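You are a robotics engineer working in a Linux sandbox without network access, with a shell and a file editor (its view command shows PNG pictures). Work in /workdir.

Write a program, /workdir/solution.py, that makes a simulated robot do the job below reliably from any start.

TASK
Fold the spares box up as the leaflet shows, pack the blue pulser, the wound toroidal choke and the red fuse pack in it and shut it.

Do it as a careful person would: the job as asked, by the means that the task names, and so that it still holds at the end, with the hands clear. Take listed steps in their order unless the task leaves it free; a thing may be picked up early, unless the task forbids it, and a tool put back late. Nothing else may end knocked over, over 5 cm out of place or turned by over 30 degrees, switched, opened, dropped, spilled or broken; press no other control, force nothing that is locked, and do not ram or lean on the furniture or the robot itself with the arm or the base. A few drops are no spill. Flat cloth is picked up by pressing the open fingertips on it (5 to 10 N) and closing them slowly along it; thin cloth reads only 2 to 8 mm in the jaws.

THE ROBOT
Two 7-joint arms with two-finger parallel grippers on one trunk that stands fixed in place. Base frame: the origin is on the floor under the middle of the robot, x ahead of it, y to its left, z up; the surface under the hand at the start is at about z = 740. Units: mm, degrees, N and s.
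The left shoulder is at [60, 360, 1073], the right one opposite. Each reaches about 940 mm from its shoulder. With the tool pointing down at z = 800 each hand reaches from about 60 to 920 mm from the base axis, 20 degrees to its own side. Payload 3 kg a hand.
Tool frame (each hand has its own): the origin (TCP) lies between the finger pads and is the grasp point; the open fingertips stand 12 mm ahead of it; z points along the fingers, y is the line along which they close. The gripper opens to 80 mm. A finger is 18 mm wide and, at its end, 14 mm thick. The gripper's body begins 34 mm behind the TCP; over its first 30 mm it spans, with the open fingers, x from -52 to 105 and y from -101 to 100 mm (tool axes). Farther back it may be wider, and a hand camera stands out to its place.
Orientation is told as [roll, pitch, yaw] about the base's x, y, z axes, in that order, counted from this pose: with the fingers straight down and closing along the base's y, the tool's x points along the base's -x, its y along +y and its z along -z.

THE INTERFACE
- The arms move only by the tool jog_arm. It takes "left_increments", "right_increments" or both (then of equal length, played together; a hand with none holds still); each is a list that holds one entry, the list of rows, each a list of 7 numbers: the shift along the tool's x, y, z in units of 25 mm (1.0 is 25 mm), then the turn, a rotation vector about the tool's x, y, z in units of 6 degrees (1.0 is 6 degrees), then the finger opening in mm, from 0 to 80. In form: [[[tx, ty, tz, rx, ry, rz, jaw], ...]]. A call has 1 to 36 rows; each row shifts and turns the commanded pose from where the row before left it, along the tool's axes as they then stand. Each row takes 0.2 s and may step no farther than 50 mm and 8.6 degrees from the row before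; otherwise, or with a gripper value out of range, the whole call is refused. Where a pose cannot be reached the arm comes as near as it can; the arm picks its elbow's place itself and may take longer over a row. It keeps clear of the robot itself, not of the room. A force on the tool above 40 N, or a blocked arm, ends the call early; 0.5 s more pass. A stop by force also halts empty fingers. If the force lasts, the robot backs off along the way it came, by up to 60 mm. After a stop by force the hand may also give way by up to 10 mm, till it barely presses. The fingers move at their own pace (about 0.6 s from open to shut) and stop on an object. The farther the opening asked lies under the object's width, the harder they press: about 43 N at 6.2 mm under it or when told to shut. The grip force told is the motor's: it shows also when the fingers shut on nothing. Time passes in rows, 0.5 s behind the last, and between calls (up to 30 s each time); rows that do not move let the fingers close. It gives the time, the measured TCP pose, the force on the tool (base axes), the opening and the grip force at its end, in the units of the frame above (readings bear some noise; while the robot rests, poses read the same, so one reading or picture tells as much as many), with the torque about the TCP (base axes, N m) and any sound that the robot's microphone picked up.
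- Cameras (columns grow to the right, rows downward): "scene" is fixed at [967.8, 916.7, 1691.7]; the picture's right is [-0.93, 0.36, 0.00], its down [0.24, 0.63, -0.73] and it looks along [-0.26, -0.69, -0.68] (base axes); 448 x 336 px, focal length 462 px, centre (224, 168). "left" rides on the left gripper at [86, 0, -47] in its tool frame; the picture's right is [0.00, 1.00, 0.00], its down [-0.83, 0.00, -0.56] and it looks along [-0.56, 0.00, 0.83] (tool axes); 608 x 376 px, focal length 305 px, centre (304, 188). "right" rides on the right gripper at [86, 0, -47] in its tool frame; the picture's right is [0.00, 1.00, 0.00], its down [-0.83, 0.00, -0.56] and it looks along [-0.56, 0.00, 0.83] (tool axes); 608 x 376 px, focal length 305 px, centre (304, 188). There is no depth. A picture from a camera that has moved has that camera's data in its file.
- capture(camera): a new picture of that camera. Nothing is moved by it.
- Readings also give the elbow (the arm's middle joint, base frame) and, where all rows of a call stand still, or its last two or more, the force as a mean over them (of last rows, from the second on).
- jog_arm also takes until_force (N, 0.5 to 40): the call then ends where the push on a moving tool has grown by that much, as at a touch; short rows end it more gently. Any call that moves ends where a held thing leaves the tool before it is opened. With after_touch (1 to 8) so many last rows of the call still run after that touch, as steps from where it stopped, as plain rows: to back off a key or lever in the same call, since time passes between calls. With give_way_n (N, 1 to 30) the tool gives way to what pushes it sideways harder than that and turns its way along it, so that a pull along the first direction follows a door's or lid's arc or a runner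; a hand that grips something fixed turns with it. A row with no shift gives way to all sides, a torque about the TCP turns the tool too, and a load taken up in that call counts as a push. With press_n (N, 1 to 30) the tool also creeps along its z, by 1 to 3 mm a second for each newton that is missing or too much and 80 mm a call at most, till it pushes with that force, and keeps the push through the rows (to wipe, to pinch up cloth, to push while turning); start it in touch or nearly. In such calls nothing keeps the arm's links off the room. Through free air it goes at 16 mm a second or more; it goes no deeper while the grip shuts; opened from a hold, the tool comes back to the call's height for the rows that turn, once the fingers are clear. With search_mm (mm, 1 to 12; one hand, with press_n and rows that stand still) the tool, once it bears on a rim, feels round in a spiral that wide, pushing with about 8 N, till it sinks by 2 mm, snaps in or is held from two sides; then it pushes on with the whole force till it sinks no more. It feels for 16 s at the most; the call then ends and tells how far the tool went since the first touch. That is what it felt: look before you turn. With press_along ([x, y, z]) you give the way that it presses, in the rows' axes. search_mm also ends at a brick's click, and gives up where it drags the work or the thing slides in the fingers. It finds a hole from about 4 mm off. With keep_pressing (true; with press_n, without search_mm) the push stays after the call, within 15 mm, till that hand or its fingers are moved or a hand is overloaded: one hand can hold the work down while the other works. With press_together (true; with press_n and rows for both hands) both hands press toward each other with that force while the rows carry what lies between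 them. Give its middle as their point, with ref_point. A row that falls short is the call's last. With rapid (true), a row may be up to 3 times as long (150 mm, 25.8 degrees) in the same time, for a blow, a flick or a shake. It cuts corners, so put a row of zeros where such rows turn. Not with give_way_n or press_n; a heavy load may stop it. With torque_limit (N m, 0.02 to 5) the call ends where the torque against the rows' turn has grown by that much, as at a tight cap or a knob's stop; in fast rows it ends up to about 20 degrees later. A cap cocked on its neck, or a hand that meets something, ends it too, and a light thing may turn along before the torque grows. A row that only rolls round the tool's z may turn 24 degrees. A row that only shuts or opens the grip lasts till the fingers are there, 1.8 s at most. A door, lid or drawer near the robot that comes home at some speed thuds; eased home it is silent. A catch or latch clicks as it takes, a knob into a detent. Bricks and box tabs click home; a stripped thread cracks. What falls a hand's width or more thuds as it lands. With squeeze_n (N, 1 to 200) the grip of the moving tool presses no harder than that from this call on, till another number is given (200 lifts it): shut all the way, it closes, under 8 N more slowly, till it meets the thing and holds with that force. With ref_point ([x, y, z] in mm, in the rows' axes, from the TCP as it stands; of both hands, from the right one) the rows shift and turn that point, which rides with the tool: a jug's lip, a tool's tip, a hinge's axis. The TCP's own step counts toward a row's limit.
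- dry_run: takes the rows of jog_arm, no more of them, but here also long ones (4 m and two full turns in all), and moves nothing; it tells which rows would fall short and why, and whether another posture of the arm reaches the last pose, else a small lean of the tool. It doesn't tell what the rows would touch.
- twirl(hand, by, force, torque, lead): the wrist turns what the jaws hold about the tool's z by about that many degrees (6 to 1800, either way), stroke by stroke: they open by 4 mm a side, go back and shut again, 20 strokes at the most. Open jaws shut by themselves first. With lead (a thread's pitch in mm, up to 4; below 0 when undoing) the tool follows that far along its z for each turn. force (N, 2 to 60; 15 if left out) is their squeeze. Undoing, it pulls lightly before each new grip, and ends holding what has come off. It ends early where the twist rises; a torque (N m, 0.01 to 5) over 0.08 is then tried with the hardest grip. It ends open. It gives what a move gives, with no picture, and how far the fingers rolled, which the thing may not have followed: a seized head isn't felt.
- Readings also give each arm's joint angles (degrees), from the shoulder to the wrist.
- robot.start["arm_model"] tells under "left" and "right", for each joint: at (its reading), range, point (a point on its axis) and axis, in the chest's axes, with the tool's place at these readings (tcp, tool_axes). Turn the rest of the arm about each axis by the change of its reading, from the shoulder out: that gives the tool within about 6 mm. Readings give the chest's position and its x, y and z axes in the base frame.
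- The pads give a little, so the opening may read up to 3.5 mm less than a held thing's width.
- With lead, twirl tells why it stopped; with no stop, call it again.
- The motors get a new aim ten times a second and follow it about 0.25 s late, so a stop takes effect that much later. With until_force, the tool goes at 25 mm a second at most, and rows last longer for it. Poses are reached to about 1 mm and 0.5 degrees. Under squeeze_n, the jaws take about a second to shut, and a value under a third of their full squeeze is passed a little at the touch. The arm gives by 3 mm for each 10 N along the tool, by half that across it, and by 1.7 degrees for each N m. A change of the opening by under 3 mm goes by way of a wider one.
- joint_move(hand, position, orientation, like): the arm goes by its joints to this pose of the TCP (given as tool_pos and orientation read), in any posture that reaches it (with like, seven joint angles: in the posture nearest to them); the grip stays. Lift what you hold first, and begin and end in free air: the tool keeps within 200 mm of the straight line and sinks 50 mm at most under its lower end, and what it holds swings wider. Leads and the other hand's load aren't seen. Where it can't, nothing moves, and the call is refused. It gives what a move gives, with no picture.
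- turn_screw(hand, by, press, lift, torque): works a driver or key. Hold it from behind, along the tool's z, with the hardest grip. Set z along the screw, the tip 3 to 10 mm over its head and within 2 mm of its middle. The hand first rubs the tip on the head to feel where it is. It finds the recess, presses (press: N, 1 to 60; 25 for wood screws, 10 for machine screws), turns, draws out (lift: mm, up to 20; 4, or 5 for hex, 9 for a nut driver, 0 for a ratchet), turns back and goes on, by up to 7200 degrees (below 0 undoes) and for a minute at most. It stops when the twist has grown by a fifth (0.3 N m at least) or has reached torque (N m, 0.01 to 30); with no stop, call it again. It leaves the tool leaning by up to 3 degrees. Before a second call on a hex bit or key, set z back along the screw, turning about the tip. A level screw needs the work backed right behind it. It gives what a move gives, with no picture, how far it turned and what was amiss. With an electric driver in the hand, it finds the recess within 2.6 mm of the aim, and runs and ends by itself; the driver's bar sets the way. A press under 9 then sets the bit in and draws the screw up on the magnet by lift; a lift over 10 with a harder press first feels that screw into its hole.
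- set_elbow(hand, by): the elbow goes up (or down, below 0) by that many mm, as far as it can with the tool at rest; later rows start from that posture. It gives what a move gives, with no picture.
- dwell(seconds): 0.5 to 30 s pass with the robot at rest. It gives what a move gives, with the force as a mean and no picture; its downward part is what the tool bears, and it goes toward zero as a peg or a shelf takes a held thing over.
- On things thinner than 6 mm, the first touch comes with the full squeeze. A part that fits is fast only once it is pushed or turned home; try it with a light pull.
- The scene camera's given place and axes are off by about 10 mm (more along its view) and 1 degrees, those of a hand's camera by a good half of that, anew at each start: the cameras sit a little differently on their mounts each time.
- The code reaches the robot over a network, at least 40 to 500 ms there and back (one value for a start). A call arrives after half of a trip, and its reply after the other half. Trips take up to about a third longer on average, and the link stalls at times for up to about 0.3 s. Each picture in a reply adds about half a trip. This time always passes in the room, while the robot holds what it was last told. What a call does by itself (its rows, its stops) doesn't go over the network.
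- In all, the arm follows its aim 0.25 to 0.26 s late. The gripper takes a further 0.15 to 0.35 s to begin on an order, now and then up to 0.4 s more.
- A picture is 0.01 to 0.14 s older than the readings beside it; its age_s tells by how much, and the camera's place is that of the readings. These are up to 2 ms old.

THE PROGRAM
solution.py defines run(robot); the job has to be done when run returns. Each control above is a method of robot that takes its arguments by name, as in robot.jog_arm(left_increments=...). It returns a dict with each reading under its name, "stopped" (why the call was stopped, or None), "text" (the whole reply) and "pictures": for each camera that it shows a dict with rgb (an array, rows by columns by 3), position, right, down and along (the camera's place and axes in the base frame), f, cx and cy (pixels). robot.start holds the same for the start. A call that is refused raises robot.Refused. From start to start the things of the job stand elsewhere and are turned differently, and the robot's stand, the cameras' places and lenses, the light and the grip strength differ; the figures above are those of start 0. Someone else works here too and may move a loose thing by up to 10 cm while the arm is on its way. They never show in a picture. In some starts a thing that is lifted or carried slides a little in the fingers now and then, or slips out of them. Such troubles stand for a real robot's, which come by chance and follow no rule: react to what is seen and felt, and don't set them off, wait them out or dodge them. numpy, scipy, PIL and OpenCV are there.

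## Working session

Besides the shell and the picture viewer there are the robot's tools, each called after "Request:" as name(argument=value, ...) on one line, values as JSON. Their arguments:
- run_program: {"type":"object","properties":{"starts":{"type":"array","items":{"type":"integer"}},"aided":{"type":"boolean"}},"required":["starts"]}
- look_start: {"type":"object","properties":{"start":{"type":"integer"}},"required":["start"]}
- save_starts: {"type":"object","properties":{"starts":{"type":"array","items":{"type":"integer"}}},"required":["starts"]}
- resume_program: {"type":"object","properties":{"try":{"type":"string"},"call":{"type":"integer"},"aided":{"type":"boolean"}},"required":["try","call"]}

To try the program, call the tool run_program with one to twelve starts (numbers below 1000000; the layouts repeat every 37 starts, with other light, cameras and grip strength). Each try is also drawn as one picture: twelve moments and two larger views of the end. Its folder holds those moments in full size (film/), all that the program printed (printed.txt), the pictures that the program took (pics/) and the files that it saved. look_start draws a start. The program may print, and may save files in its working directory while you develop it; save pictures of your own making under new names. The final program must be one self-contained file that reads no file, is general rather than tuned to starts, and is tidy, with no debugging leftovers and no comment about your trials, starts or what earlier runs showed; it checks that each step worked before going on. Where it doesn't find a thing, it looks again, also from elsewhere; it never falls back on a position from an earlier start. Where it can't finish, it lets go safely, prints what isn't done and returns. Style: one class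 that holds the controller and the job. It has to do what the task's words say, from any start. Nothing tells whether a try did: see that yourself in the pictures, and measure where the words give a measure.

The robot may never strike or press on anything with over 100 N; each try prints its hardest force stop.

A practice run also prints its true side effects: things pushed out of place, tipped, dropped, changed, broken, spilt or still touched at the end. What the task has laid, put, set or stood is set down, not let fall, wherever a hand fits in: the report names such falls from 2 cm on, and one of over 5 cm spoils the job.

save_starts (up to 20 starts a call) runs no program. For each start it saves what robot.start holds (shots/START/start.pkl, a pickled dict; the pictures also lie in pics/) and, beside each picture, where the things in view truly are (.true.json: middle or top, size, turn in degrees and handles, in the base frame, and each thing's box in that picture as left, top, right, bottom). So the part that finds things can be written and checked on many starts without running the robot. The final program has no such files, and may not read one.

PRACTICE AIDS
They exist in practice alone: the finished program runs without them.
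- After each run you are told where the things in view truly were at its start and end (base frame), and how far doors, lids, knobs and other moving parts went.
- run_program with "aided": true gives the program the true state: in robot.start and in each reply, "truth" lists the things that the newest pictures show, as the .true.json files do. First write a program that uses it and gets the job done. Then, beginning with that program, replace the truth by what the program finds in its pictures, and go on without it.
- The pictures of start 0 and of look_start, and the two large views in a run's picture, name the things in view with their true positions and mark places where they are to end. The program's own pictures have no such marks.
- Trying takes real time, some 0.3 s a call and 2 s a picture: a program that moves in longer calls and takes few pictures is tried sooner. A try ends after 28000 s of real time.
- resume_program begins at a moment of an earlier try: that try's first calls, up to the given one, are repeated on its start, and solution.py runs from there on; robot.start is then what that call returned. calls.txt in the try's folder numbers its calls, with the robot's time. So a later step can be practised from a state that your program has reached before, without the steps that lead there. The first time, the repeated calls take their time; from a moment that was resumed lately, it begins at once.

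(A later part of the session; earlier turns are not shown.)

```bash
cd /workdir && sed -n 1,470p solution.py
```

```text
"""Folds the spares box up, packs the three parts into it and shuts it.

The job is planned in the box frame: its origin lies on the table under the middle of the box's
floor, y points to the lid and z up. The "lid hand" works from the +y and -x sides and the "tray
hand" from the -y and +x sides; x is mirrored where that keeps the arms from crossing.

A hand's pose is [x, y, z, az, lx, ly, jaw]: the point between the fingertips, the azimuth of its
camera, the lean of its wrist toward x and y, and the opening. Units are mm, degrees and N.
"""
import contextlib
import itertools
import re

import cv2
import numpy as np
from scipy.optimize import differential_evolution
from scipy.spatial.transform import Rotation

HANDS = ('left', 'right')
CAMERAS = (*HANDS, 'scene')
BACKDROP, INNER_FACE, OUTER_FACE = range(3)
FINGER_ROW = 284  # the fingers fill a hand's picture from here down
GOOD_FIT, POOR_FIT = .66, .55  # shares of the box's edges that the pictures bear out
CAMERA_SPREAD = (5, 5, 5, .7, .7, .7, 2.5)
POSE = ('x', 'y', 'z', 'az', 'lx', 'ly', 'jaw')
CALL_ROWS = 36
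TABLE = 740.0
SHOULDER = {'left': np.array([60., 360, 1073]), 'right': np.array([60., -360, 1073])}
MID_ROLL = -45.0  # the middle of the last joint's range
MID_AZIMUTH = {'left': 97., 'right': 263.}  # a camera's azimuth at that roll, with the hand over the box
UPPER_ARM, FOREARM = 327.0, 393.0
ELBOW_CRANKS = (14.3, 12.5)  # angles by which the elbow lies off the axes of the upper arm and the forearm
ARM_FOLDED, ARM_CRAMPED, ARM_SPAN = 235.0, 275.0, 708.0  # from shoulder to wrist: least, least with ease and most
ARM_GIVE = .38  # mm for each newton
LEAST_ELBOW_Y = -400.0  # the wall may be close behind the right shoulder
HIGH_Z = 260.0  # fingertips at this height keep the gripper above the leaflet
PARKING = {'left': ((430, 340, 1040), (440, 430, 1040)), 'right': ((470, -170, 1030), (530, -260, 1250))}
HOVER = 76.0  # height over a grasp from which the last look is taken
FINGER = 9.0  # half a finger's width
FINGER_END = 14.0  # a fingertip's thickness
SKIM = 0.9  # height at which a fingertip meets the edge of flat card

# The blank's creases, and the widths of the panels beyond them.
SIDE_X, SIDE_WIDTH = 81.5, 48.3
WING_X, WING_WIDTH = 77.0, 39.5
FLAP_Y, FLAP_WIDTH = 275.2, 39.8
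EAR_Y, WALL_Y, TOP_Y, INNER_Y = 75.7, 79.1, 127.2, 133.8
CARD = 3.0

# Each panel's parent, outward azimuth and outline from its crease on. Only the half at +x is given.
HALF_BLANK = {
    'floor': (None, 90, [(SIDE_X, -WALL_Y), (SIDE_X, WALL_Y)]),
    'front wall': ('floor', -90, [(83, -WALL_Y), (83, -TOP_Y)]),
    'wall top': ('front wall', -90, [(78.5, -TOP_Y), (78.5, -INNER_Y)]),
    'inner wall': ('wall top', -90, [(78.5, -INNER_Y), (75.5, -180)]),
    'back wall': ('floor', 90, [(SIDE_X, WALL_Y), (SIDE_X, TOP_Y)]),
    'lid': ('back wall', 90, [(WING_X, TOP_Y), (WING_X, FLAP_Y)]),
    'flap': ('lid', 90, [(72, FLAP_Y), (61, 315)]),
    '{} side': ('floor', 0, [(SIDE_X, -EAR_Y), (129.8, -EAR_Y), (129.8, EAR_Y), (SIDE_X, EAR_Y)]),
    '{} front ear': ('{} side', -90, [(84.7, -EAR_Y), (84.7, -135), (118, -135), (127.8, -116), (127.8, -EAR_Y)]),
    '{} back ear': ('{} side', 90, [(84.7, EAR_Y), (84.7, 131), (118, 131), (127.8, 112), (127.8, EAR_Y)]),
    '{} wing': ('lid', 0, [(WING_X, 132), (92, 137), (105, 152), (116.5, 174), (116.5, 254), (WING_X, 270)]),
}

FRONT, BACK = ('front wall', 'wall top', 'inner wall'), ('back wall', 'lid', 'flap')

# The angles at which a panel may come to rest.
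RANGES = {'floor': (0, 0), 'side': (0, 115), 'front ear': (-45, 115), 'back ear': (-45, 115),
          'front wall': (0, 93), 'wall top': (0, 95), 'inner wall': (0, 125),
          'back wall': (0, 92), 'lid': (-5, 120), 'wing': (0, 125), 'flap': (0, 110)}

# Size of each part, and its place in the box with the camera's azimuth there.
PULSER, CHOKE, FUSES = 'blue pulser', 'wound toroidal choke', 'red fuse pack'
PARTS = {PULSER: (46, 55, 21), CHOKE: (42, 42, 20), FUSES: (52, 30, 20)}
PLACES = {PULSER: (20, -25, -90), CHOKE: (26, 41, -90), FUSES: (-39, 12, 180)}

# The ways in which a part can lie, as rotation vectors.
FLAT = (0, 0, 0)
ON_A_SIDE = [(90, 0, 0), (0, 90, 0)]
TIPPED = {PULSER: ON_A_SIDE, CHOKE: [(104, 0, 0), (-104, 0, 0), (180, 0, 0)], FUSES: ON_A_SIDE}

# The leaflet's printed face, from the middle of its foot; it leans back toward +y.
LEAFLET = np.array([(-210, 0, 0), (210, 0, 0), (210, 134, 265), (-210, 134, 265)], float)

# The gripper's body, its camera and the wrist: spans in the tool's x and y and in height over the fingertips.
HAND_BOXES = [((-27, 27), (-100, 100), (46, 115)),
              ((-52, 105), (-25, 25), (52, 100)),
              ((-52, 52), (-52, 52), (115, 280))]


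def vec(*values):
    return np.array(values, float)


def unit(v):
    return v / np.linalg.norm(v)


def cos(degrees):
    return np.cos(np.radians(degrees))


def sin(degrees):
    return np.sin(np.radians(degrees))


def heading(degrees):
    return vec(cos(degrees), sin(degrees))


def azimuth(v):
    return np.degrees(np.arctan2(v[1], v[0]))


def corner_angle(a, b, opposite):
    return np.degrees(np.arccos(np.clip((a ** 2 + b ** 2 - opposite ** 2) / (2 * a * b), -1, 1)))


def wrap(angle, middle=0.0):
    return (angle - middle + 180) % 360 - 180 + middle


def ramp(value, nought, one):
    return np.clip((value - nought) / (one - nought), 0, 1)


def sample(image, pixels):
    return cv2.remap(image.astype(np.float32, copy=False), pixels.astype(np.float32), None, cv2.INTER_LINEAR,
                     borderMode=cv2.BORDER_REPLICATE)


def rotation(rotvec):
    return cv2.Rodrigues(np.radians(np.asarray(rotvec, float)))[0]


def along_outline(corners, spacing):
    """Points along a closed outline, and the outline's direction at each."""
    points, directions = [], []
    for start, end in zip(corners, np.roll(corners, -1, 0)):
        count = int(np.linalg.norm(end - start) / spacing) + 1
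        points += [start + (end - start) * (i + .5) / count for i in range(count)]
        directions += [unit(end - start)] * count
    return np.array(points), np.array(directions)


def rectangle(centre, yaw, size, z):
    corners = np.array([(-1, -1, 0), (1, -1, 0), (1, 1, 0), (-1, 1, 0)]) * size / 2
    return corners @ rotation((0, 0, yaw)).T + (*centre[:2], z)


def whole_blank():
    """Each panel's parent, a point on its crease, the crease's direction and the outline in the card's middle plane."""
    panels = {}
    for name, (parent, az, half) in HALF_BLANK.items():
        for word, side in (('left', -1), ('right', 1)):
            corners = half if '{}' in name else half + [(-x, y) for x, y in half[::-1]]
            outline = np.array([(side * x, y, CARD / 2) for x, y in corners])
            crease = vec(sin(az), -side * cos(az), 0)
            panels[name.format(word)] = parent and parent.format(word), outline[0], crease, outline
    return panels


def edge_samples(outline):
    """Pairs of close points along the edges of both faces."""
    points, directions = along_outline(outline, 7)
    pairs = np.stack([points, points + directions], 1)
    return np.concatenate([pairs + (0, 0, side * CARD / 2) for side in (-1, 1)])


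PANELS = whole_blank()
ANGLE_LIMITS = np.array([RANGES[re.sub('left |right ', '', name)] for name in PANELS], float)
EDGE_SAMPLES = {name: edge_samples(panel[3]) for name, panel in PANELS.items()}
CHOKE_RING = np.array([(*radius * heading(az), z) for radius, z in ((16, -2), (18, 2), (16, 6), (12, 8))
                       for az in range(0, 360, 20)])


def lowest(cost, bounds, guess, effort):
    guess = np.clip(guess, bounds[:, 0] + 1e-6, bounds[:, 1] - 1e-6)
    return differential_evolution(cost, bounds, x0=guess, popsize=7, maxiter=effort, tol=0, polish=False, seed=0).x


def prepared(camera, picture):
    """A picture, cut off above the fingers, with the colour maps that the fits use."""
    rgb = picture['rgb'][:FINGER_ROW if camera in HANDS else None]
    red, green, blue = np.moveaxis(np.log(cv2.GaussianBlur(rgb.astype(np.float32), (0, 0), .9) + 6), 2, 0)
    warmth, tint = red - blue, green - (red + blue) / 2
    greyish = (abs(warmth) < .3) & (abs(tint) < .1)
    if greyish.any():
        warmth, tint = warmth - np.percentile(warmth[greyish], 25), tint - np.median(tint[greyish])
    brown = ramp(warmth, .25, .42) * ramp(tint, -.08, -.02) * ramp(tint, .28, .2)
    colours = {PULSER: warmth < -.4, CHOKE: tint > .11 + abs(warmth - .1) / 14, FUSES: (tint < -.2) & (warmth > .35)}
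    step = 9 if camera in HANDS else 5
    grid = np.mgrid[4:rgb.shape[1]:step, 4:rgb.shape[0]:step].reshape(2, -1).T
    return dict(picture, camera=camera, position=vec(*picture['position']),
                axes=np.column_stack([picture[key] for key in ('right', 'down', 'along')]),
                light=green, warmth=warmth, grid=grid, brown=cv2.blur(brown, (5, 5))[grid[:, 1], grid[:, 0]],
                black=(green < np.median(green) - 1.1) & (abs(warmth) < .35), colours=colours)


def coloured_points(part, tilt, eye):
    """Points whose hull is what an eye sees of a part's colour, both from the part's middle.

    The pulser's ends are black. So is the choke's base, which counts when it may hide the ring.
    """
    signs, half = np.array(list(itertools.product((-1, 1), repeat=3))), vec(*PARTS[part]) / 2
    if part == CHOKE:
        return CHOKE_RING if tilt == FLAT else np.r_[CHOKE_RING, signs * (21, 21, 2.5) - (0, 0, 7.5)]
    if part == PULSER:
        return signs[(signs * eye > (half[0] + np.linalg.norm(eye) / 9, np.inf, 0)).any(1)] * (half - (0, 1.5, 0))
    return signs * half


def shifted(pose, shift):
    return vec(*pose[:3] + shift, *pose[3:])


def to(x=None, y=None, z=None, **more):
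    """A waypoint in the box frame; what it leaves out stays as it is. n is its least number of rows."""
    return {key: value for key, value in dict(x=x, y=y, z=z, **more).items() if value is not None}


class BoxPacker:
    def __init__(self, robot):
        self.robot = robot
        self.reading = robot.start
        self.aim = {hand: self.measured(hand) for hand in HANDS}
        self.origin, self.yaw, self.mirror = vec(0, 0, TABLE), 0.0, 1
        self.lid_hand, self.tray_hand = HANDS
        self.first_origin = self.origin
        self.angle = dict.fromkeys(PANELS, 0.0)
        self.free_z = HIGH_Z
        self.parts, self.leaflet = {}, None
        self.carrier, self.tried_grasps = None, []
        self.camera_fix = {camera: np.zeros(7) for camera in CAMERAS}  # shift, turn, per cent of focal length

    # ------------------------------------------------------------------ frames

    @property
    def box_axes(self):
        return rotation((0, 0, self.yaw)) * (self.mirror, 1, 1)

    @staticmethod
    def tool_axes(pose):
        return rotation((-pose[5], pose[4], 0)) @ rotation((0, 0, pose[3])) * (1, -1, -1)

    @staticmethod
    def other(hand):
        return HANDS[1 - HANDS.index(hand)]

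    def measured(self, hand):
        axes = Rotation.from_euler('xyz', self.reading[hand + '_orientation'], degrees=True).as_matrix()
        axes = axes * (-1, 1, -1)
        up = -axes[:, 2]
        lean = heading(azimuth(up)) * np.degrees(np.arctan2(np.hypot(*up[:2]), up[2]))
        camera = azimuth(rotation((lean[1], -lean[0], 0)) @ axes[:, 0])
        return vec(*(self.reading[hand + '_tool_pos'] - 12 * up), wrap(camera, MID_AZIMUTH[hand]), *lean,
                   np.clip(self.reading[hand + '_width'], 0, 80))

    def in_box(self, pose):
        axes = self.box_axes.T
        return vec(*axes @ (pose[:3] - self.origin), azimuth(axes[:2, :2] @ heading(pose[3])),
                   *axes[:2, :2] @ pose[4:6], pose[6])

    def in_base(self, hand, pose):
        axes = self.box_axes
        camera = wrap(azimuth(axes[:2, :2] @ heading(pose[3])), MID_AZIMUTH[hand])
        return vec(*(axes @ pose[:3] + self.origin), camera, *axes[:2, :2] @ pose[4:6], pose[6])

    def over_floor(self, point):
        return (abs(self.box_axes.T @ (point - self.origin)) < WALL_Y).all()

    def resolve(self, hand, waypoint, before=None):
        """The pose in the base frame that a waypoint stands for."""
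        local = self.in_box(self.aim[hand] if before is None else before)
        return self.in_base(hand, vec(*(waypoint.get(key, value) for key, value in zip(POSE, local))))

    def waypoint(self, pose):
        return dict(zip(POSE, self.in_box(pose)))

    def place(self, hand):
        return self.in_box(self.measured(hand))

    def force(self, hand):
        return self.box_axes.T @ self.reading[hand + '_force']

    def wrist(self, hand, pose):
        axes = self.tool_axes(pose)
        top = pose[:3] - 222 * axes[:, 2]
        return top + 88 * unit(axes[:, :2] @ axes[:, :2].T @ (SHOULDER[hand] - top))

    def stretch(self, hand, pose):
        return np.linalg.norm(self.wrist(hand, pose) - SHOULDER[hand])

    def strain(self, hand, poses):
        """By how much these poses lie too near the shoulder or too far from it."""
        stretches = [self.stretch(hand, pose) for pose in poses]
        return max(0, ARM_FOLDED - min(stretches), max(stretches) - ARM_SPAN - 5)

    def posture(self, hand, pose):
        """About what the joints read at a pose when the elbow points straight up."""
        reach = self.wrist(hand, pose) - SHOULDER[hand]
        span, az, side = min(np.linalg.norm(reach), ARM_SPAN + 4), azimuth(reach), np.sign(SHOULDER[hand][1])
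        lift = np.degrees(np.arccos(unit(reach)[2])) - corner_angle(UPPER_ARM, span, FOREARM) - ELBOW_CRANKS[0]
        bend = 180 + sum(ELBOW_CRANKS) - corner_angle(UPPER_ARM, FOREARM, span)
        tilt = 180 - lift - bend + pose[4:6] @ heading(az)
        return vec(-side * az, lift, 0, bend, 0, tilt, side * (pose[3] - 180 - az))

    def within_reach(self, hand, waypoint):
        """The waypoint, drawn in if far from the shoulder; lowered and put off if the elbow would stick out."""
        pose = self.resolve(hand, waypoint)
        inward = (SHOULDER[hand] - pose[:3])[:2]
        over_leaflet = np.interp(abs(inward[1]), (55, 120), (HIGH_Z, 135))
        pose[2] = min(pose[2], TABLE + max(over_leaflet, np.linalg.norm(inward) - 190))
        while self.stretch(hand, pose) > ARM_SPAN:
            pose[:2] += 4 * unit(inward)
        while self.stretch(hand, pose) < ARM_FOLDED:
            pose[:2] -= 4 * unit(inward)
        return dict(waypoint, **to(*self.in_box(pose)[:3]))

    def lid_is_far(self):
        return self.box_axes[:2, 1] @ self.origin[:2] > 0

    def share_work(self):
        """The lid goes to the hand on the side that it points to."""
        leftward = heading(azimuth(self.origin) + 83)
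        self.lid_hand, self.tray_hand = HANDS if heading(self.yaw + 90) @ leftward > 0 else HANDS[::-1]
        self.mirror = -1 if (heading(self.yaw) @ leftward > 0) == (self.lid_hand == 'left') else 1

    # ------------------------------------------------------------------ motion

    def interpolate(self, hand, waypoints, before=None):
        pose, poses = self.aim[hand] if before is None else before, []
        for waypoint in waypoints:
            goal = self.resolve(hand, waypoint, pose)
            step = goal - pose
            rows = np.ceil(max(np.linalg.norm(step[:3]) / 40, np.linalg.norm(step[3:6]) / 7.5, waypoint.get('n', 1)))
            poses += [vec(*(pose + step * i / rows)[:6], goal[6]) for i in range(1, int(rows) + 1)]
            pose = goal
        return poses

    def increments(self, pose, poses):
        rows = []
        for goal in poses:
            old, new = self.tool_axes(pose), self.tool_axes(goal)
            shift = goal[:3] - pose[:3] - 12 * (new[:, 2] - old[:, 2])
            turn = Rotation.from_matrix(old.T @ new).as_rotvec(degrees=True)
            rows.append(vec(*old.T @ shift / 25, *turn / 6, goal[6]).tolist())
            pose = goal
        return [rows]

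    def jog(self, tracks, **options):
        rows = {hand + '_increments': self.increments(self.aim[hand], poses) for hand, poses in tracks.items()}
        self.reading = self.robot.jog_arm(**rows, **options)
        self.aim.update({hand: poses[-1].copy() for hand, poses in tracks.items()})
        text = self.reading['text']
        if self.reading['stopped'] or 'out of reach' in text:
            for hand in HANDS:
                self.aim[hand][:6] = self.measured(hand)[:6]
        return text

    def move(self, paths, resumes=2, **options):
        """Leads the hands through their waypoints together, going on after a passing jolt. Returns what was told."""
        tracks = {hand: self.interpolate(hand, waypoints) for hand, waypoints in paths.items()}
        told = ''
        while any(tracks.values()):
            rows = max(map(len, tracks.values()))
            tracks = {hand: poses + poses[-1:] * (rows - len(poses)) for hand, poses in tracks.items()}
            before = {hand: self.aim[hand].copy() for hand in HANDS}
            call = {hand: poses[:CALL_ROWS] for hand, poses in tracks.items()}
            text = self.jog(call, **options)
            told += text
            stop = self.reading['stopped'] or ''
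            short = [hand for hand, poses in call.items() if np.linalg.norm((poses[-1] - self.aim[hand])[:3]) > 6]
            if not stop and not short:
                tracks = {hand: poses[CALL_ROWS:] for hand, poses in tracks.items()}
                continue
            wound_up = re.search('(left|right) hand out of reach.*joint [13][, 0-9]* at its end', text)
            if resumes and re.search('the other arm|arm on something outside', text):
                for hand in HANDS:
                    self.raise_elbow(hand, -30, 400 if 'the other arm' in text else 40)
            elif resumes and not stop and wound_up:
                self.reading = self.robot.set_elbow(hand=wound_up.group(1), by=-50)
                if self.aim[wound_up.group(1)][2] > TABLE + 75:
                    self.untwist(wound_up.group(1))
            elif not resumes or not stop:
                raise InterruptedError('a hand was stopped' if stop else 'a hand could not reach its place')
            resumes, options = resumes - 1, {}
            row = re.search(r'row (\d+)', stop or text)
            done = max(0, (int(row.group(1)) if row else min(rows, CALL_ROWS)) - 2)
            for hand in HANDS:
                rest = ([before[hand]] + tracks[hand])[done:] if hand in tracks else [before[hand]]
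                tracks[hand] = [self.aim[hand] + (rest[0] - self.aim[hand]) * i / 4 for i in (1, 2, 3)] + rest
        return told

    def go(self, hand, *waypoints, **options):
        return self.move({hand: waypoints}, **options)

    def travel(self, hand, *waypoints):
        """Moves a hand through free air. Near the shoulder the elbow swings out, so it is put back every few rows."""
        poses = self.interpolate(hand, waypoints)
        while poses:
            rows = 3 if min(self.stretch(hand, pose) for pose in poses[:12]) < 480 else 12
            self.go(hand, *map(self.waypoint, poses[:rows]), resumes=0)
            poses = poses[rows:]
            if self.aim[hand][2] > TABLE + 125:
                self.untwist(hand)

    def raise_elbow(self, hand, least, most):
        """Raises an elbow that has swung outward by less or more than that."""
        outward = unit(np.cross((0, 0, SHOULDER[hand][1]), self.wrist(hand, self.aim[hand]) - SHOULDER[hand]))
        if not least < (self.reading[hand + '_elbow'] - SHOULDER[hand]) @ outward < most:
            self.reading = self.robot.set_elbow(hand=hand, by=100)

    def untwist(self, hand):
        """Turns back an arm that has rolled about itself, lest its elbow swing wide or a joint come to its end."""
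        _, _, upper_roll, _, fore_roll, _, _ = self.reading[hand + '_joint angles']
        if abs(upper_roll) > 25 or abs(fore_roll) > 35 or self.reading[hand + '_elbow'][1] < LEAST_ELBOW_Y:
            like = self.posture(hand, self.aim[hand])
            here = dict(position=self.reading[hand + '_tool_pos'], orientation=self.reading[hand + '_orientation'])
            with contextlib.suppress(self.robot.Refused):
                self.reading = self.robot.joint_move(hand=hand, like=like.tolist(), **here)

    def upward(self, hand):
        return to(z=max(self.within_reach(hand, to(z=self.free_z))['z'], self.aim[hand][2] - TABLE), n=3)

    def rise(self):
        try:
            self.move({hand: [self.upward(hand)] for hand in HANDS})
        except InterruptedError:
            back = {hand: shifted(pose, 25 * unit(SHOULDER[hand] - pose[:3])) for hand, pose in self.aim.items()}
            self.move({hand: [to(*self.in_box(back[hand])[:3], n=3), self.upward(hand)] for hand in HANDS})

    def station(self, places, height=None):
        """Brings both hands above new places. Where one has to turn, they first make room for each other."""
        for hand in HANDS:
            self.untwist(hand)
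        places = {hand: self.within_reach(hand, dict(place, z=height or self.free_z)) for hand, place in places.items()}
        goals = {hand: self.resolve(hand, places[hand]) for hand in HANDS}
        paths = {hand: [self.upward(hand)] for hand in HANDS}
        steps = [goals[hand] - self.aim[hand] for hand in HANDS]
        if any(abs(step[3]) > 20 or step[2] < -50 for step in steps):
            rows = int(max(max(abs(step[3]) / 7, np.linalg.norm(step[:3]) / 35) for step in steps)) + 1
            for poses, n in ((self.aim, 4), (goals, rows)):
                local = {hand: self.in_box(poses[hand]) for hand in HANDS}
                apart = unit(vec(-1, 1))
                lack = max(0, 250 - (local[self.lid_hand] - local[self.tray_hand])[:2] @ apart)
                for hand, share in ((self.lid_hand, .5), (self.tray_hand, -.5)):
                    x, y = local[hand][:2] + apart * lack * share
                    z = max(self.free_z, places[hand]['z'], self.upward(hand)['z'])
                    paths[hand].append(self.within_reach(hand, to(x, y, z, az=local[hand][3], lx=0, ly=0, n=n)))
        self.move({hand: paths[hand] + [dict(places[hand], n=4)] for hand in HANDS})
        for hand in HANDS:
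            self.untwist(hand)
            self.aim[hand][:6] += .4 * (self.measured(hand) - self.aim[hand])[:6]
        return places

    def hold_and_reach(self, worker, start, hold, height=CARD, press=20):
        """The worker goes down to its start while the other hand pins the card to the table."""
        holder = self.other(worker)
        self.station({worker: start, holder: hold})
        self.move({worker: [dict(start, z=70)], holder: [dict(hold, z=70)]})
        for hand in HANDS:
            self.untwist(hand)
        touch = height + FINGER * sin(np.hypot(hold['lx'], hold['ly']))
        self.move({worker: [dict(start, z=start['z'] + 9, n=2), to(z=start['z'] + 3, n=3), to(z=start['z'], n=4)],
                   holder: [dict(hold, z=touch + 8, n=2), to(z=touch + 1, n=3), to(z=touch - press / 2.3, n=4)]})
        if self.force(holder)[2] < .8 * press:
            self.bear_on(holder, lambda depth: to(z=touch - depth), vec(0, 0, 1), press / 2.3 + 2.5, press - 1)

    def skim_table(self, hand, dip):
```

```bash
cd /workdir && sed -n 470,900p solution.py
```

```text
    def skim_table(self, hand, dip):
        """Brings the fingertips' lowest corner, dip under their middle, to just above the table top."""
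        for _ in range(4):
            z = self.place(hand)[2] - dip
            if z < 1.4 and self.force(hand)[2] < 3:
                return
            self.aim[hand][2] += z - SKIM if z >= 1.4 else -.7
            self.go(hand, to(z=SKIM + dip, n=max(1, int(z * 1.5))))

    def bear_on(self, hand, waypoint_at, away, depth, push):
        """Pushes deeper until the card pushes back along `away`; returns the depth that it took."""
        lack = 0
        for _ in range(3):
            depth += min(2.5, lack / 1.5)
            self.go(hand, dict(waypoint_at(depth), n=4), to(n=2), resumes=4)
            lack = push - self.force(hand) @ away
            if lack < 2.5:
                break
        return depth

    # ------------------------------------------------------------------ seeing the box

    def panel_frames(self, angles):
        """For each panel, the axes and shift that take it from the flat blank to its place in the base frame."""
        frames = {}
        for name, (parent, point, axis, _) in PANELS.items():
            turn = rotation(axis * angles[name])
            axes, shift = frames[parent] if parent else (self.box_axes, self.origin)
            frames[name] = axes @ turn, axes @ (point - turn @ point) + shift
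        return frames

    def outlines(self, angles):
        return {name: PANELS[name][3] @ axes.T + shift for name, (axes, shift) in self.panel_frames(angles).items()}

    def look(self, camera):
        return prepared(camera, self.robot.capture(camera=camera)['pictures'][camera])

    def camera(self, view):
        """A view's eye, axes and focal length, with the corrections found for its camera."""
        fix, axes = self.camera_fix[view['camera']], view['axes']
        return view['position'] + axes @ fix[:3], axes @ rotation(fix[3:6]), view['f'] * (1 + fix[6] / 100)

    def project(self, view, points):
        eye, axes, focal = self.camera(view)
        seen = (points - eye) @ axes
        return focal * seen[..., :2] / np.maximum(seen[..., 2:], 1) + (view['cx'], view['cy'])

    def rays(self, view, pixels):
        eye, axes, focal = self.camera(view)
        return eye, (pixels - (view['cx'], view['cy'])) / focal @ axes[:, :2].T + axes[:, 2]

    @staticmethod
    def cast(frames, eye, rays):
        """How far each ray goes till it meets the box, and what it meets: BACKDROP, INNER_FACE or OUTER_FACE."""
        depth, face = np.full(len(rays), np.inf), np.full(len(rays), BACKDROP)
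        for name, (axes, shift) in frames.items():
            corners = PANELS[name][3] @ axes.T + shift - eye
            walls = np.cross(corners, np.roll(corners, 1, 0))
            inside = np.flatnonzero((walls * np.sign(walls[0] @ corners[1]) @ rays.T > 0).all(0))
            height = corners[0] @ axes[:, 2]
            distance = height / (rays[inside] @ axes[:, 2])
            nearer = distance < depth[inside]
            depth[inside[nearer]], face[inside[nearer]] = distance[nearer], INNER_FACE if height < 0 else OUTER_FACE
        return depth, face

    def estimate(self):
        return np.concatenate([self.origin[:2], [self.yaw, *self.angle.values()], *self.camera_fix.values()])

    def assume(self, estimate):
        self.origin, self.yaw = vec(*estimate[:2], TABLE), estimate[2]
        self.angle = dict(zip(PANELS, estimate[3:]))
        self.camera_fix = dict(zip(CAMERAS, estimate[3 + len(PANELS):].reshape(len(CAMERAS), -1)))

    def mismatch(self, views):
        """In how many grid points the pictures and the estimate differ about where the card's brown side shows."""
        frames = self.panel_frames(self.angle)
        return sum(abs((self.cast(frames, *self.rays(view, view['grid']))[1] == INNER_FACE) - view['brown']).sum()
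                   for view in views)

    def search(self, views, shift, turn, panels, effort):
        """Seeks the box within this shift and turn of its last place, with these panels anywhere in their ranges."""
        start = self.estimate()
        free = [0, 1, 2] + [3 + list(PANELS).index(panel) for panel in panels]
        bounds = np.r_[start[:3, None] + np.outer((shift, shift, turn), (-1, 1)), ANGLE_LIMITS][free]

        def cost(values):
            estimate = start.copy()
            estimate[free] = values
            self.assume(estimate)
            return self.mismatch(views) + 8 * np.sum(abs(values - start[free]) / np.ptp(bounds, axis=1))

        return cost(lowest(cost, bounds, start[free], effort))

    def edge_points(self):
        frames = self.panel_frames(self.angle)
        return np.concatenate([EDGE_SAMPLES[name] @ axes.T + shift for name, (axes, shift) in frames.items()])

    def edge_offsets(self, view, points, blur):
        """For pairs of points along edges: the normal in the picture, the way to the edge seen, and its weight."""
        pixels = self.project(view, points)
        normals = (pixels[:, 1] - pixels[:, 0])[:, ::-1] * (1, -1)
        normals /= np.linalg.norm(normals, axis=1, keepdims=True) + 1e-9
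        steps = np.arange(-2.5 * blur - 1, 2.5 * blur + 1.1, .5)
        lines = pixels[:, :1] + steps[:, None] * normals[:, None]
        light, warmth = (np.gradient(sample(view[key], lines), .5, axis=1) for key in ('light', 'warmth'))
        contrast = np.hypot(light, 1.5 * warmth)
        peaks = (contrast[:, 1:-1] > contrast[:, :-2]) & (contrast[:, 1:-1] >= contrast[:, 2:])
        weights = peaks * ramp(contrast[:, 1:-1], .012, .1) * np.exp(-.5 * (steps[1:-1] / blur) ** 2)
        total = weights.sum(1)
        return normals, weights @ steps[1:-1] / (total + 1e-9), total / (total + .15)

    def in_sight(self, view, points, margin=3):
        pixels, eye = self.project(view, points), self.camera(view)[0]
        framed = ((pixels > margin) & (pixels < vec(*view['light'].shape[::-1]) - margin)).all(1)
        return framed & (self.cast(self.panel_frames(self.angle), eye, points - eye)[0] > .999)

    def refine(self, views, spread, blurs):
        """Draws the box's edges onto those in the pictures. Returns the misfit and the share of edges found."""
        start, free = self.estimate(), np.flatnonzero(spread)
        for blur in blurs:
            estimate, points = self.estimate(), self.edge_points()
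            shown = [self.in_sight(view, points[:, 0]) for view in views]
            found = [self.edge_offsets(view, points, blur) for view in views]
            normals, offsets, weights = map(np.concatenate, zip(*found))

            def across(trial):
                self.assume(trial)
                moved = self.edge_points()[:, 0]
                return (np.concatenate([self.project(view, moved) for view in views]) * normals).sum(1)

            nudged = np.array([across(estimate + .1 * nudge) for nudge in np.eye(len(start))[free]])
            slopes = (nudged - across(estimate)) / .1
            weighted = slopes * weights * np.concatenate(shown) / (2 * blur) ** 2
            stiffness = spread[free] ** -2.
            estimate[free] += np.linalg.solve(weighted @ slopes.T + np.diag(stiffness),
                                              weighted @ offsets + stiffness * (start - estimate)[free])
            estimate[3:3 + len(PANELS)] = np.clip(estimate[3:3 + len(PANELS)], *ANGLE_LIMITS.T)
            self.assume(estimate)
        close = weights[np.concatenate([seen & (view['camera'] in HANDS) for view, seen in zip(views, shown)])]
        return np.sum(.45 - weights[np.concatenate(shown)]), close.sum() / (len(close) + 5)

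    def find_blank(self, views):
        """Seeks the flat blank all over the table. Its two ends can be told apart once the cameras are set right."""
        found = []
        for self.yaw in (0, 90, 180, 270):
            self.origin, self.camera_fix = vec(580, 0, TABLE), {camera: np.zeros(7) for camera in CAMERAS}
            self.search(views, 280, 55, (), 12)
            self.calibrate(views)
            found.append((self.mismatch(views), self.estimate()))
        self.assume(min(found, key=lambda option: option[0])[1])

    def calibrate(self, views):
        spread = np.r_[30, 30, 5, np.zeros(len(PANELS)), np.outer((1, 1, 2), CAMERA_SPREAD).ravel()]
        return self.refine(views, spread, (14, 12, 10, 8, 8, 6, 6, 4, 4, 3, 3, 2, 2, 1.5, 1.5))[1]

    def fit_box(self, views, expected, reaches):
        """Fits the box, within each (shift, turn) of its last place, from how it was and from how it should be now.

        Returns the share of edges that the best fit finds.
        """
        before, fits = self.estimate(), []
        guesses = [({}, ()), (expected, ()), (expected, expected)] if expected else [({}, ())]
        for (shift, turn), (angles, free) in itertools.product(reaches, guesses):
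            self.assume(before)
            self.angle.update(angles)
            self.search(views, shift, turn, free, 20 if free or shift > 10 else 6)
            loose = [12 if name in expected else 5 if abs(angle) > 8 else .5 for name, angle in self.angle.items()]
            spread = np.r_[5, 5, 2, 0, loose[1:], np.zeros(7 * len(CAMERAS))]
            misfit, share = self.refine(views, spread, (9, 7, 5, 5, 4, 3, 3, 2, 2, 1.5))
            fits.append((self.mismatch(views) + misfit, share, self.estimate()))
        _, share, estimate = min(fits, key=lambda fit: fit[0])
        self.assume(estimate)
        return share

    def look_from(self, height, lid_place, tray_place):
        places = {self.lid_hand: lid_place, self.tray_hand: tray_place}
        self.station({hand: dict(place, lx=0, ly=0, jaw=80) for hand, place in places.items()}, height)
        return [self.look(hand) for hand in HANDS]

    def look_along(self):
        x = self.stagger() + 20
        return self.look_from(HIGH_Z, to(-x, 125, az=90), to(x, -115, az=-90))

    def look_over(self):
        """Pictures along and across the flat blank. The hands come in high, since the leaflet may stand under them."""
        def way_in(x, y, z):
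            return to(z=max(z, LEAFLET[:, 2].max() + 30), n=3), to(*vec(x, y) * min(1, 280 / np.hypot(x, y)))

        self.move({hand: way_in(*self.place(hand)[:3]) for hand in HANDS})
        return self.look_along() + self.look_from(150.0, to(-130, 35, az=180), to(90, -35, az=0))

    # ------------------------------------------------------------------ seeing the other things

    def find_leaflet(self, views):
        """Seeks the rim of the leaflet's evenly light face all around the box, first coarsely and then finely."""
        rim, directions = along_outline(LEAFLET, 40)
        inward = np.cross(unit(np.cross(directions[0], -directions[-1])), directions)
        blank_faces = [cv2.morphologyEx(view['light'], cv2.MORPH_CLOSE, np.ones((5, 5))) for view in views]

        def best_place(yaw, places, gap):
            axes, score = rotation((0, 0, yaw)), np.zeros(len(places))
            bands = [(places[:, None] + rim + inward * step) @ axes.T + self.origin for step in (gap, -gap)]
            for view, light in zip(views, blank_faces):
                inner, outer = (self.project(view, band) for band in bands)
                framed = ((outer > 0) & (outer < light.shape[::-1])).all(2)
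                face = sample(light, inner)
                rise, uneven = face - sample(light, outer), np.minimum(abs(face - np.roll(face, 1, 1)), .3)
                edge = np.clip(np.where(rim[:, 2] > 60, abs(rise) / 2, rise) - .04, -.1, .15)
                score += (framed * (edge - .3 * uneven)).sum(1)
            return score.max(), yaw, places[score.argmax()]

        yaw, place = 0, vec(0, 290, 0)
        for turns, (width, depth), gap in ((range(0, 360, 4), (300, 130), 14), (range(-5, 6), (27, 27), 5)):
            places = place + np.mgrid[-width:width:gap, -depth:depth:gap, :1].reshape(3, -1).T
            _, yaw, place = max((best_place(yaw + turn, places, gap) for turn in turns), key=lambda found: found[0])
        self.leaflet = (1.02 * LEAFLET + place - (0, 6, 0)) @ rotation((0, 0, yaw)).T + self.origin

    def blobs(self, view, part, tilt):
        """For each patch of the part's colour and about its size: where it would lie, and its hull."""
        colour = view['colours'][part]
        shapes = np.uint8(colour | view['black'] if part == CHOKE and tilt != FLAT else colour)
        reach = 3 if view['camera'] == 'scene' else 9
        _, labels = cv2.connectedComponents(cv2.dilate(shapes, np.ones((reach, reach))))
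        for label in np.unique(labels[colour]):
            hull = cv2.convexHull(cv2.findNonZero(shapes * (labels == label)))[:, 0]
            eye, ray = self.rays(view, (hull.min(0) + hull.max(0)) / 2)
            depth = (TABLE + 12 - eye[2]) / min(ray[2], -1e-3)
            spot, area = eye + depth * ray, cv2.contourArea(hull) * (depth / view['f']) ** 2
            if np.linalg.norm(spot - self.first_origin) < 600 and 80 < area < 7000:
                yield vec(*spot[:2], TABLE + CARD * self.over_floor(spot)), hull

    def fit_part(self, view, part, tilt, spot, hull):
        """The place and turn at which the part, tilted by this rotation, covers the hull best.

        Both are cast from the eye onto a map of the surface below, where what is hidden doesn't count.
        Returns (share in common, centre, yaw, size).
        """
        size, (eye, rays) = abs(rotation(tilt).round()) @ PARTS[part], self.rays(view, hull)

        def mapped(sight):
            points = (eye - spot + sight * (spot[2] - eye[2]) / np.minimum(sight[:, 2:], -.05))[:, 1::-1] + 90
            outline = cv2.convexHull(np.int32(16 * points))
            return cv2.fillConvexPoly(np.zeros((180, 180), np.uint8), outline, 1, shift=4) > 0

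        def model(values):
            middle, axes = vec(*values[:2], spot[2] + size[2] / 2), rotation((0, 0, values[2])) @ rotation(tilt)
            return mapped(coloured_points(part, tilt, (eye - middle) @ axes) @ axes.T + middle - eye)

        def cost(values):
            covered = model(values)
            common, either = np.count_nonzero(covered & seen), np.count_nonzero(covered & shown | seen)
            hidden, whole = np.count_nonzero(covered & ~shown), np.count_nonzero(covered)
            return .15 * hidden / (whole + 1) - common / (either + 1)

        def around(guess, reach):
            return lowest(cost, guess[:, None] + np.outer(reach, (-1, 1)), guess, 20)

        seen = mapped(rays)
        shown = seen | self.in_sight(view, spot + np.mgrid[-90:90, -90:90, 2:3].reshape(3, -1).T, 0).reshape(seen.shape)
        rough = around(vec(*spot[:2], 0), (24, 24, 110))
        best = min((around(rough + (0, 0, turn), (8, 8, 12)) for turn in (0, 90)), key=cost)
        centre = vec(*best[:2], spot[2])
        yaw = self.base_yaw(view, centre) if part == CHOKE and tilt == FLAT else best[2]
        return -cost(best) - .45 * np.mean(~shown[model(best)]) - .1 * (view['camera'] == 'scene'), centre, yaw, size

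    def base_yaw(self, view, centre):
        """The turn of the choke's square black base."""
        def square(yaw, side):
            return along_outline(rectangle(centre, yaw, (side, side, 0), centre[2] + 2), side / 11.5)[0]

        def contrast(yaw):
            light = sample(view['light'], self.project(view, np.stack([square(yaw, 37), square(yaw, 47)])))
            return np.clip(light[1] - light[0], 0, .8).sum()

        return max(range(0, 90, 2), key=contrast)

    def find_part(self, part, views, least):
        """Takes the part's place from its best picture, if its shape fits that well. It is likeliest to lie flat."""
        def fits(tilts, share):
            tried = (self.fit_part(view, part, tilt, *blob)
                     for view in views for tilt in tilts for blob in self.blobs(view, part, tilt))
            return [fit for fit in tried if fit[0] > share]

        found, needed = fits([FLAT], least), .77 if part == CHOKE else .92
        if max([least] + [fit[0] for fit in found]) < needed - .07:
            found += fits(TIPPED[part], needed)
        if found:
            self.parts[part] = max(found, key=lambda fit: fit[0])[1:]
        return bool(found)

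    def seek(self, part):
        """Looks for a part with all cameras: at once, with the arms drawn back, and from over the box."""
        def draw_back():
            for hand in HANDS:
                self.park(hand)
                self.travel(hand, to(az=self.in_box(vec(0, 0, 0, 180, 0, 0, 0))[3]))

        def over_box():
            self.hover('left', vec(*self.origin[:2], TABLE + self.free_z, 180, 0, 0, 80))

        for move in (self.rise, draw_back, over_box):
            move()
            if self.find_part(part, [self.look(camera) for camera in CAMERAS], .5):
                return
        raise RuntimeError(f'the {part} was not found')

    def locate(self, part, hand):
        if not self.find_part(part, [self.look(hand)], .6):
            self.seek(part)

    def find_all(self):
        """Finds the blank, sets the cameras right by it, and then finds the leaflet and the parts."""
        views = first_views = [prepared(camera, picture) for camera, picture in self.reading['pictures'].items()]
        for _ in range(3):
            self.find_blank(views)
            self.share_work()
            close_views = self.look_over()
            if self.calibrate(views + close_views) > GOOD_FIT:
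                break
            views = [self.look(camera) for camera in CAMERAS]
        else:
            raise RuntimeError('the flat box was not found')
        self.first_origin, self.free_z = self.origin, 130.0
        self.find_leaflet(first_views + close_views)
        for part in PARTS:
            self.find_part(part, views + close_views, .6)

    def survey(self, expected):
        """Finds the box again, farther off too if it has moved, and any part that is plainly in sight."""
        views = [self.look(camera) for camera in (CAMERAS if self.free_z > 150 else HANDS)]
        before, near, far = self.estimate(), (10, 4), (130, 35)
        if self.fit_box(views, expected, [near]) < GOOD_FIT:
            self.assume(before)
            views += [self.look('scene')] + self.look_along()
            if self.fit_box(views, expected, [near, far]) < POOR_FIT:
                raise RuntimeError('the box was not found again')
        for part in PARTS:
            self.find_part(part, views, .86)

    # ------------------------------------------------------------------ folding

    def step(self, what, done, action, expected=None, tries=3):
        """Repeats an action, which should leave panels at the expected angles, until the pictures show it done."""
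        for _ in range(tries):
            if done():
                return
            try:
                action()
            except InterruptedError as trouble:
                print(f'{what}: {trouble}')
                self.let_go()
            self.rise()
            self.survey(expected or {})
        if not done():
            raise RuntimeError(f'{what} did not work')

    def crowding(self, axis):
        """From 0 to 1, how much room to the side the far arm needs when the hands work along the box's x or y."""
        in_line = self.box_axes[:2, axis] @ unit(self.origin[:2]) * (-1, 1)[axis]
        far_hand = self.lid_hand if in_line > 0 else self.tray_hand
        return np.interp(abs(in_line), {'left': (.85, 1), 'right': (.55, .92)}[far_hand], (0, 1))

    def stagger(self):
        return 15 + 30 * self.crowding(1)

    def crease(self, panel):
        """Hand, point on the crease, outward azimuth, width and the hand's lean along the crease, to its own side."""
        if panel == 'flap':
            return self.lid_hand, vec(-15, FLAP_Y), 90, FLAP_WIDTH, vec(-14, 0)
        hand, side, az = (self.lid_hand, -1, 180) if 'left' in panel else (self.tray_hand, 1, 0)
        if 'side' in panel:
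            x, width, spots, best, sway = SIDE_X, SIDE_WIDTH, range(-50, 51, 5), -side * 30 * self.crowding(0), 0
        else:
            x, width, spots = WING_X, WING_WIDTH, range(190, 236, 5)
            best, sway = (200 + 25 * self.crowding(0), 0) if side < 0 else (200, -12)

        def room(y):
            pose = self.in_base(hand, vec(side * (x + width + 16), y, 0, az, 0, sway, 2 if sway else 30))
            return min(8, self.clearance(hand, pose, self.obstacles())) - abs(y - best) / 20

        return hand, vec(side * x, max(spots, key=room)), az, width, vec(0, sway)

    def lift_edge(self, hand, across, outward, width, angle, crush=0):
        """Catches a flat panel's edge by friction and bends it up, so that a gap stays under it.

        The finger's arc shrinks by crush on the way, which drives the crease down onto the table.
        """
        for _ in range(3):
            self.skim_table(hand, across(0, 0)['z'])
            depth = self.bear_on(hand, lambda d: across(FINGER + width - d, SKIM), vec(*outward, 0), 6, 13)
            arc = [(width - crush * ramp(a, 8, 40)) * heading(a) for a in (2, 5, 8, 12, *range(17, angle + 1, 7))]
            self.go(hand, *(across(FINGER + out - depth, SKIM + up) for out, up in arc))
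            caught = self.force(hand) @ vec(*outward, 1) > 3
            self.origin = self.origin - self.box_axes[:, :2] @ outward * (depth - 3)
            self.go(hand, across(width + 17, 4 + width * sin(angle), n=3), across(width + 17, 7, n=2),
                    across(width + 17, 2.5, n=2))
            if caught:
                return

    def fold_panel(self, panel, bend_to, lean, hold_at, hold_lean):
        """Folds a side, wing or flap by bend_to degrees, from which it springs back by about two fifths."""
        hand, hinge, az, width, sway = self.crease(panel)
        outward, dip = heading(az), FINGER_END * sin(np.linalg.norm(sway))

        def across(distance, z, tilt=0, **more):
            lx, ly = tilt * outward + sway
            return to(*(hinge + outward * distance), z + dip, lx=lx, ly=ly, **more)

        def under_edge(angle):
            return across(FINGER + (width - 4) * cos(angle), max(2.5, (width - 4) * sin(angle) - 6.5),
                          np.interp(angle, (12, 60), (0, min(lean, 10))))

        def on_face(angle, **more):
            radius, off = .66 * width, CARD / 2 + FINGER * abs(sin(angle + lean))
            return across(radius * cos(angle) + off * sin(angle), radius * sin(angle) - off * cos(angle), lean, **more)

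        hold_az = az + (225 if panel == 'flap' else 180)
        (x, y), (lx, ly) = hinge + hold_at, hold_lean * heading(hold_az)
        hold = to(x, min(y, FLAP_Y - 55), az=hold_az, lx=lx, ly=ly, jaw=80 if 'side' in panel else 60)
        now = self.angle[panel]
        first = float(np.clip(now - 15, 12, 60))
        start = across(width - 4, 7) if now < 10 else across(width * cos(now) + 15, under_edge(first)['z'] - dip)
        self.hold_and_reach(hand, dict(start, az=az, jaw=0 if dip else 30), hold)
        if now < 10:  # coming from over the card, the fingers cannot land on a part that lies close by
            self.go(hand, across(width + 15, 7, n=4), across(width + 15, 4, n=2), across(width + 15, SKIM, n=4))
            self.lift_edge(hand, across, outward, width, 38)
        path = [dict(under_edge(first), n=3)] + [under_edge(a) for a in np.linspace(first, 76, 8)[1:]]
        if bend_to > 90:
            sweep = np.linspace(95, bend_to, 2 + int(bend_to - 95) // 15)
            path += [on_face(a, n=2 if a < 135 else 5) for a in sweep] + [to(n=14)]
            path += [on_face(a) for a in sweep[::-2]] + [across(22, .8 * width, lean, n=2)]
```

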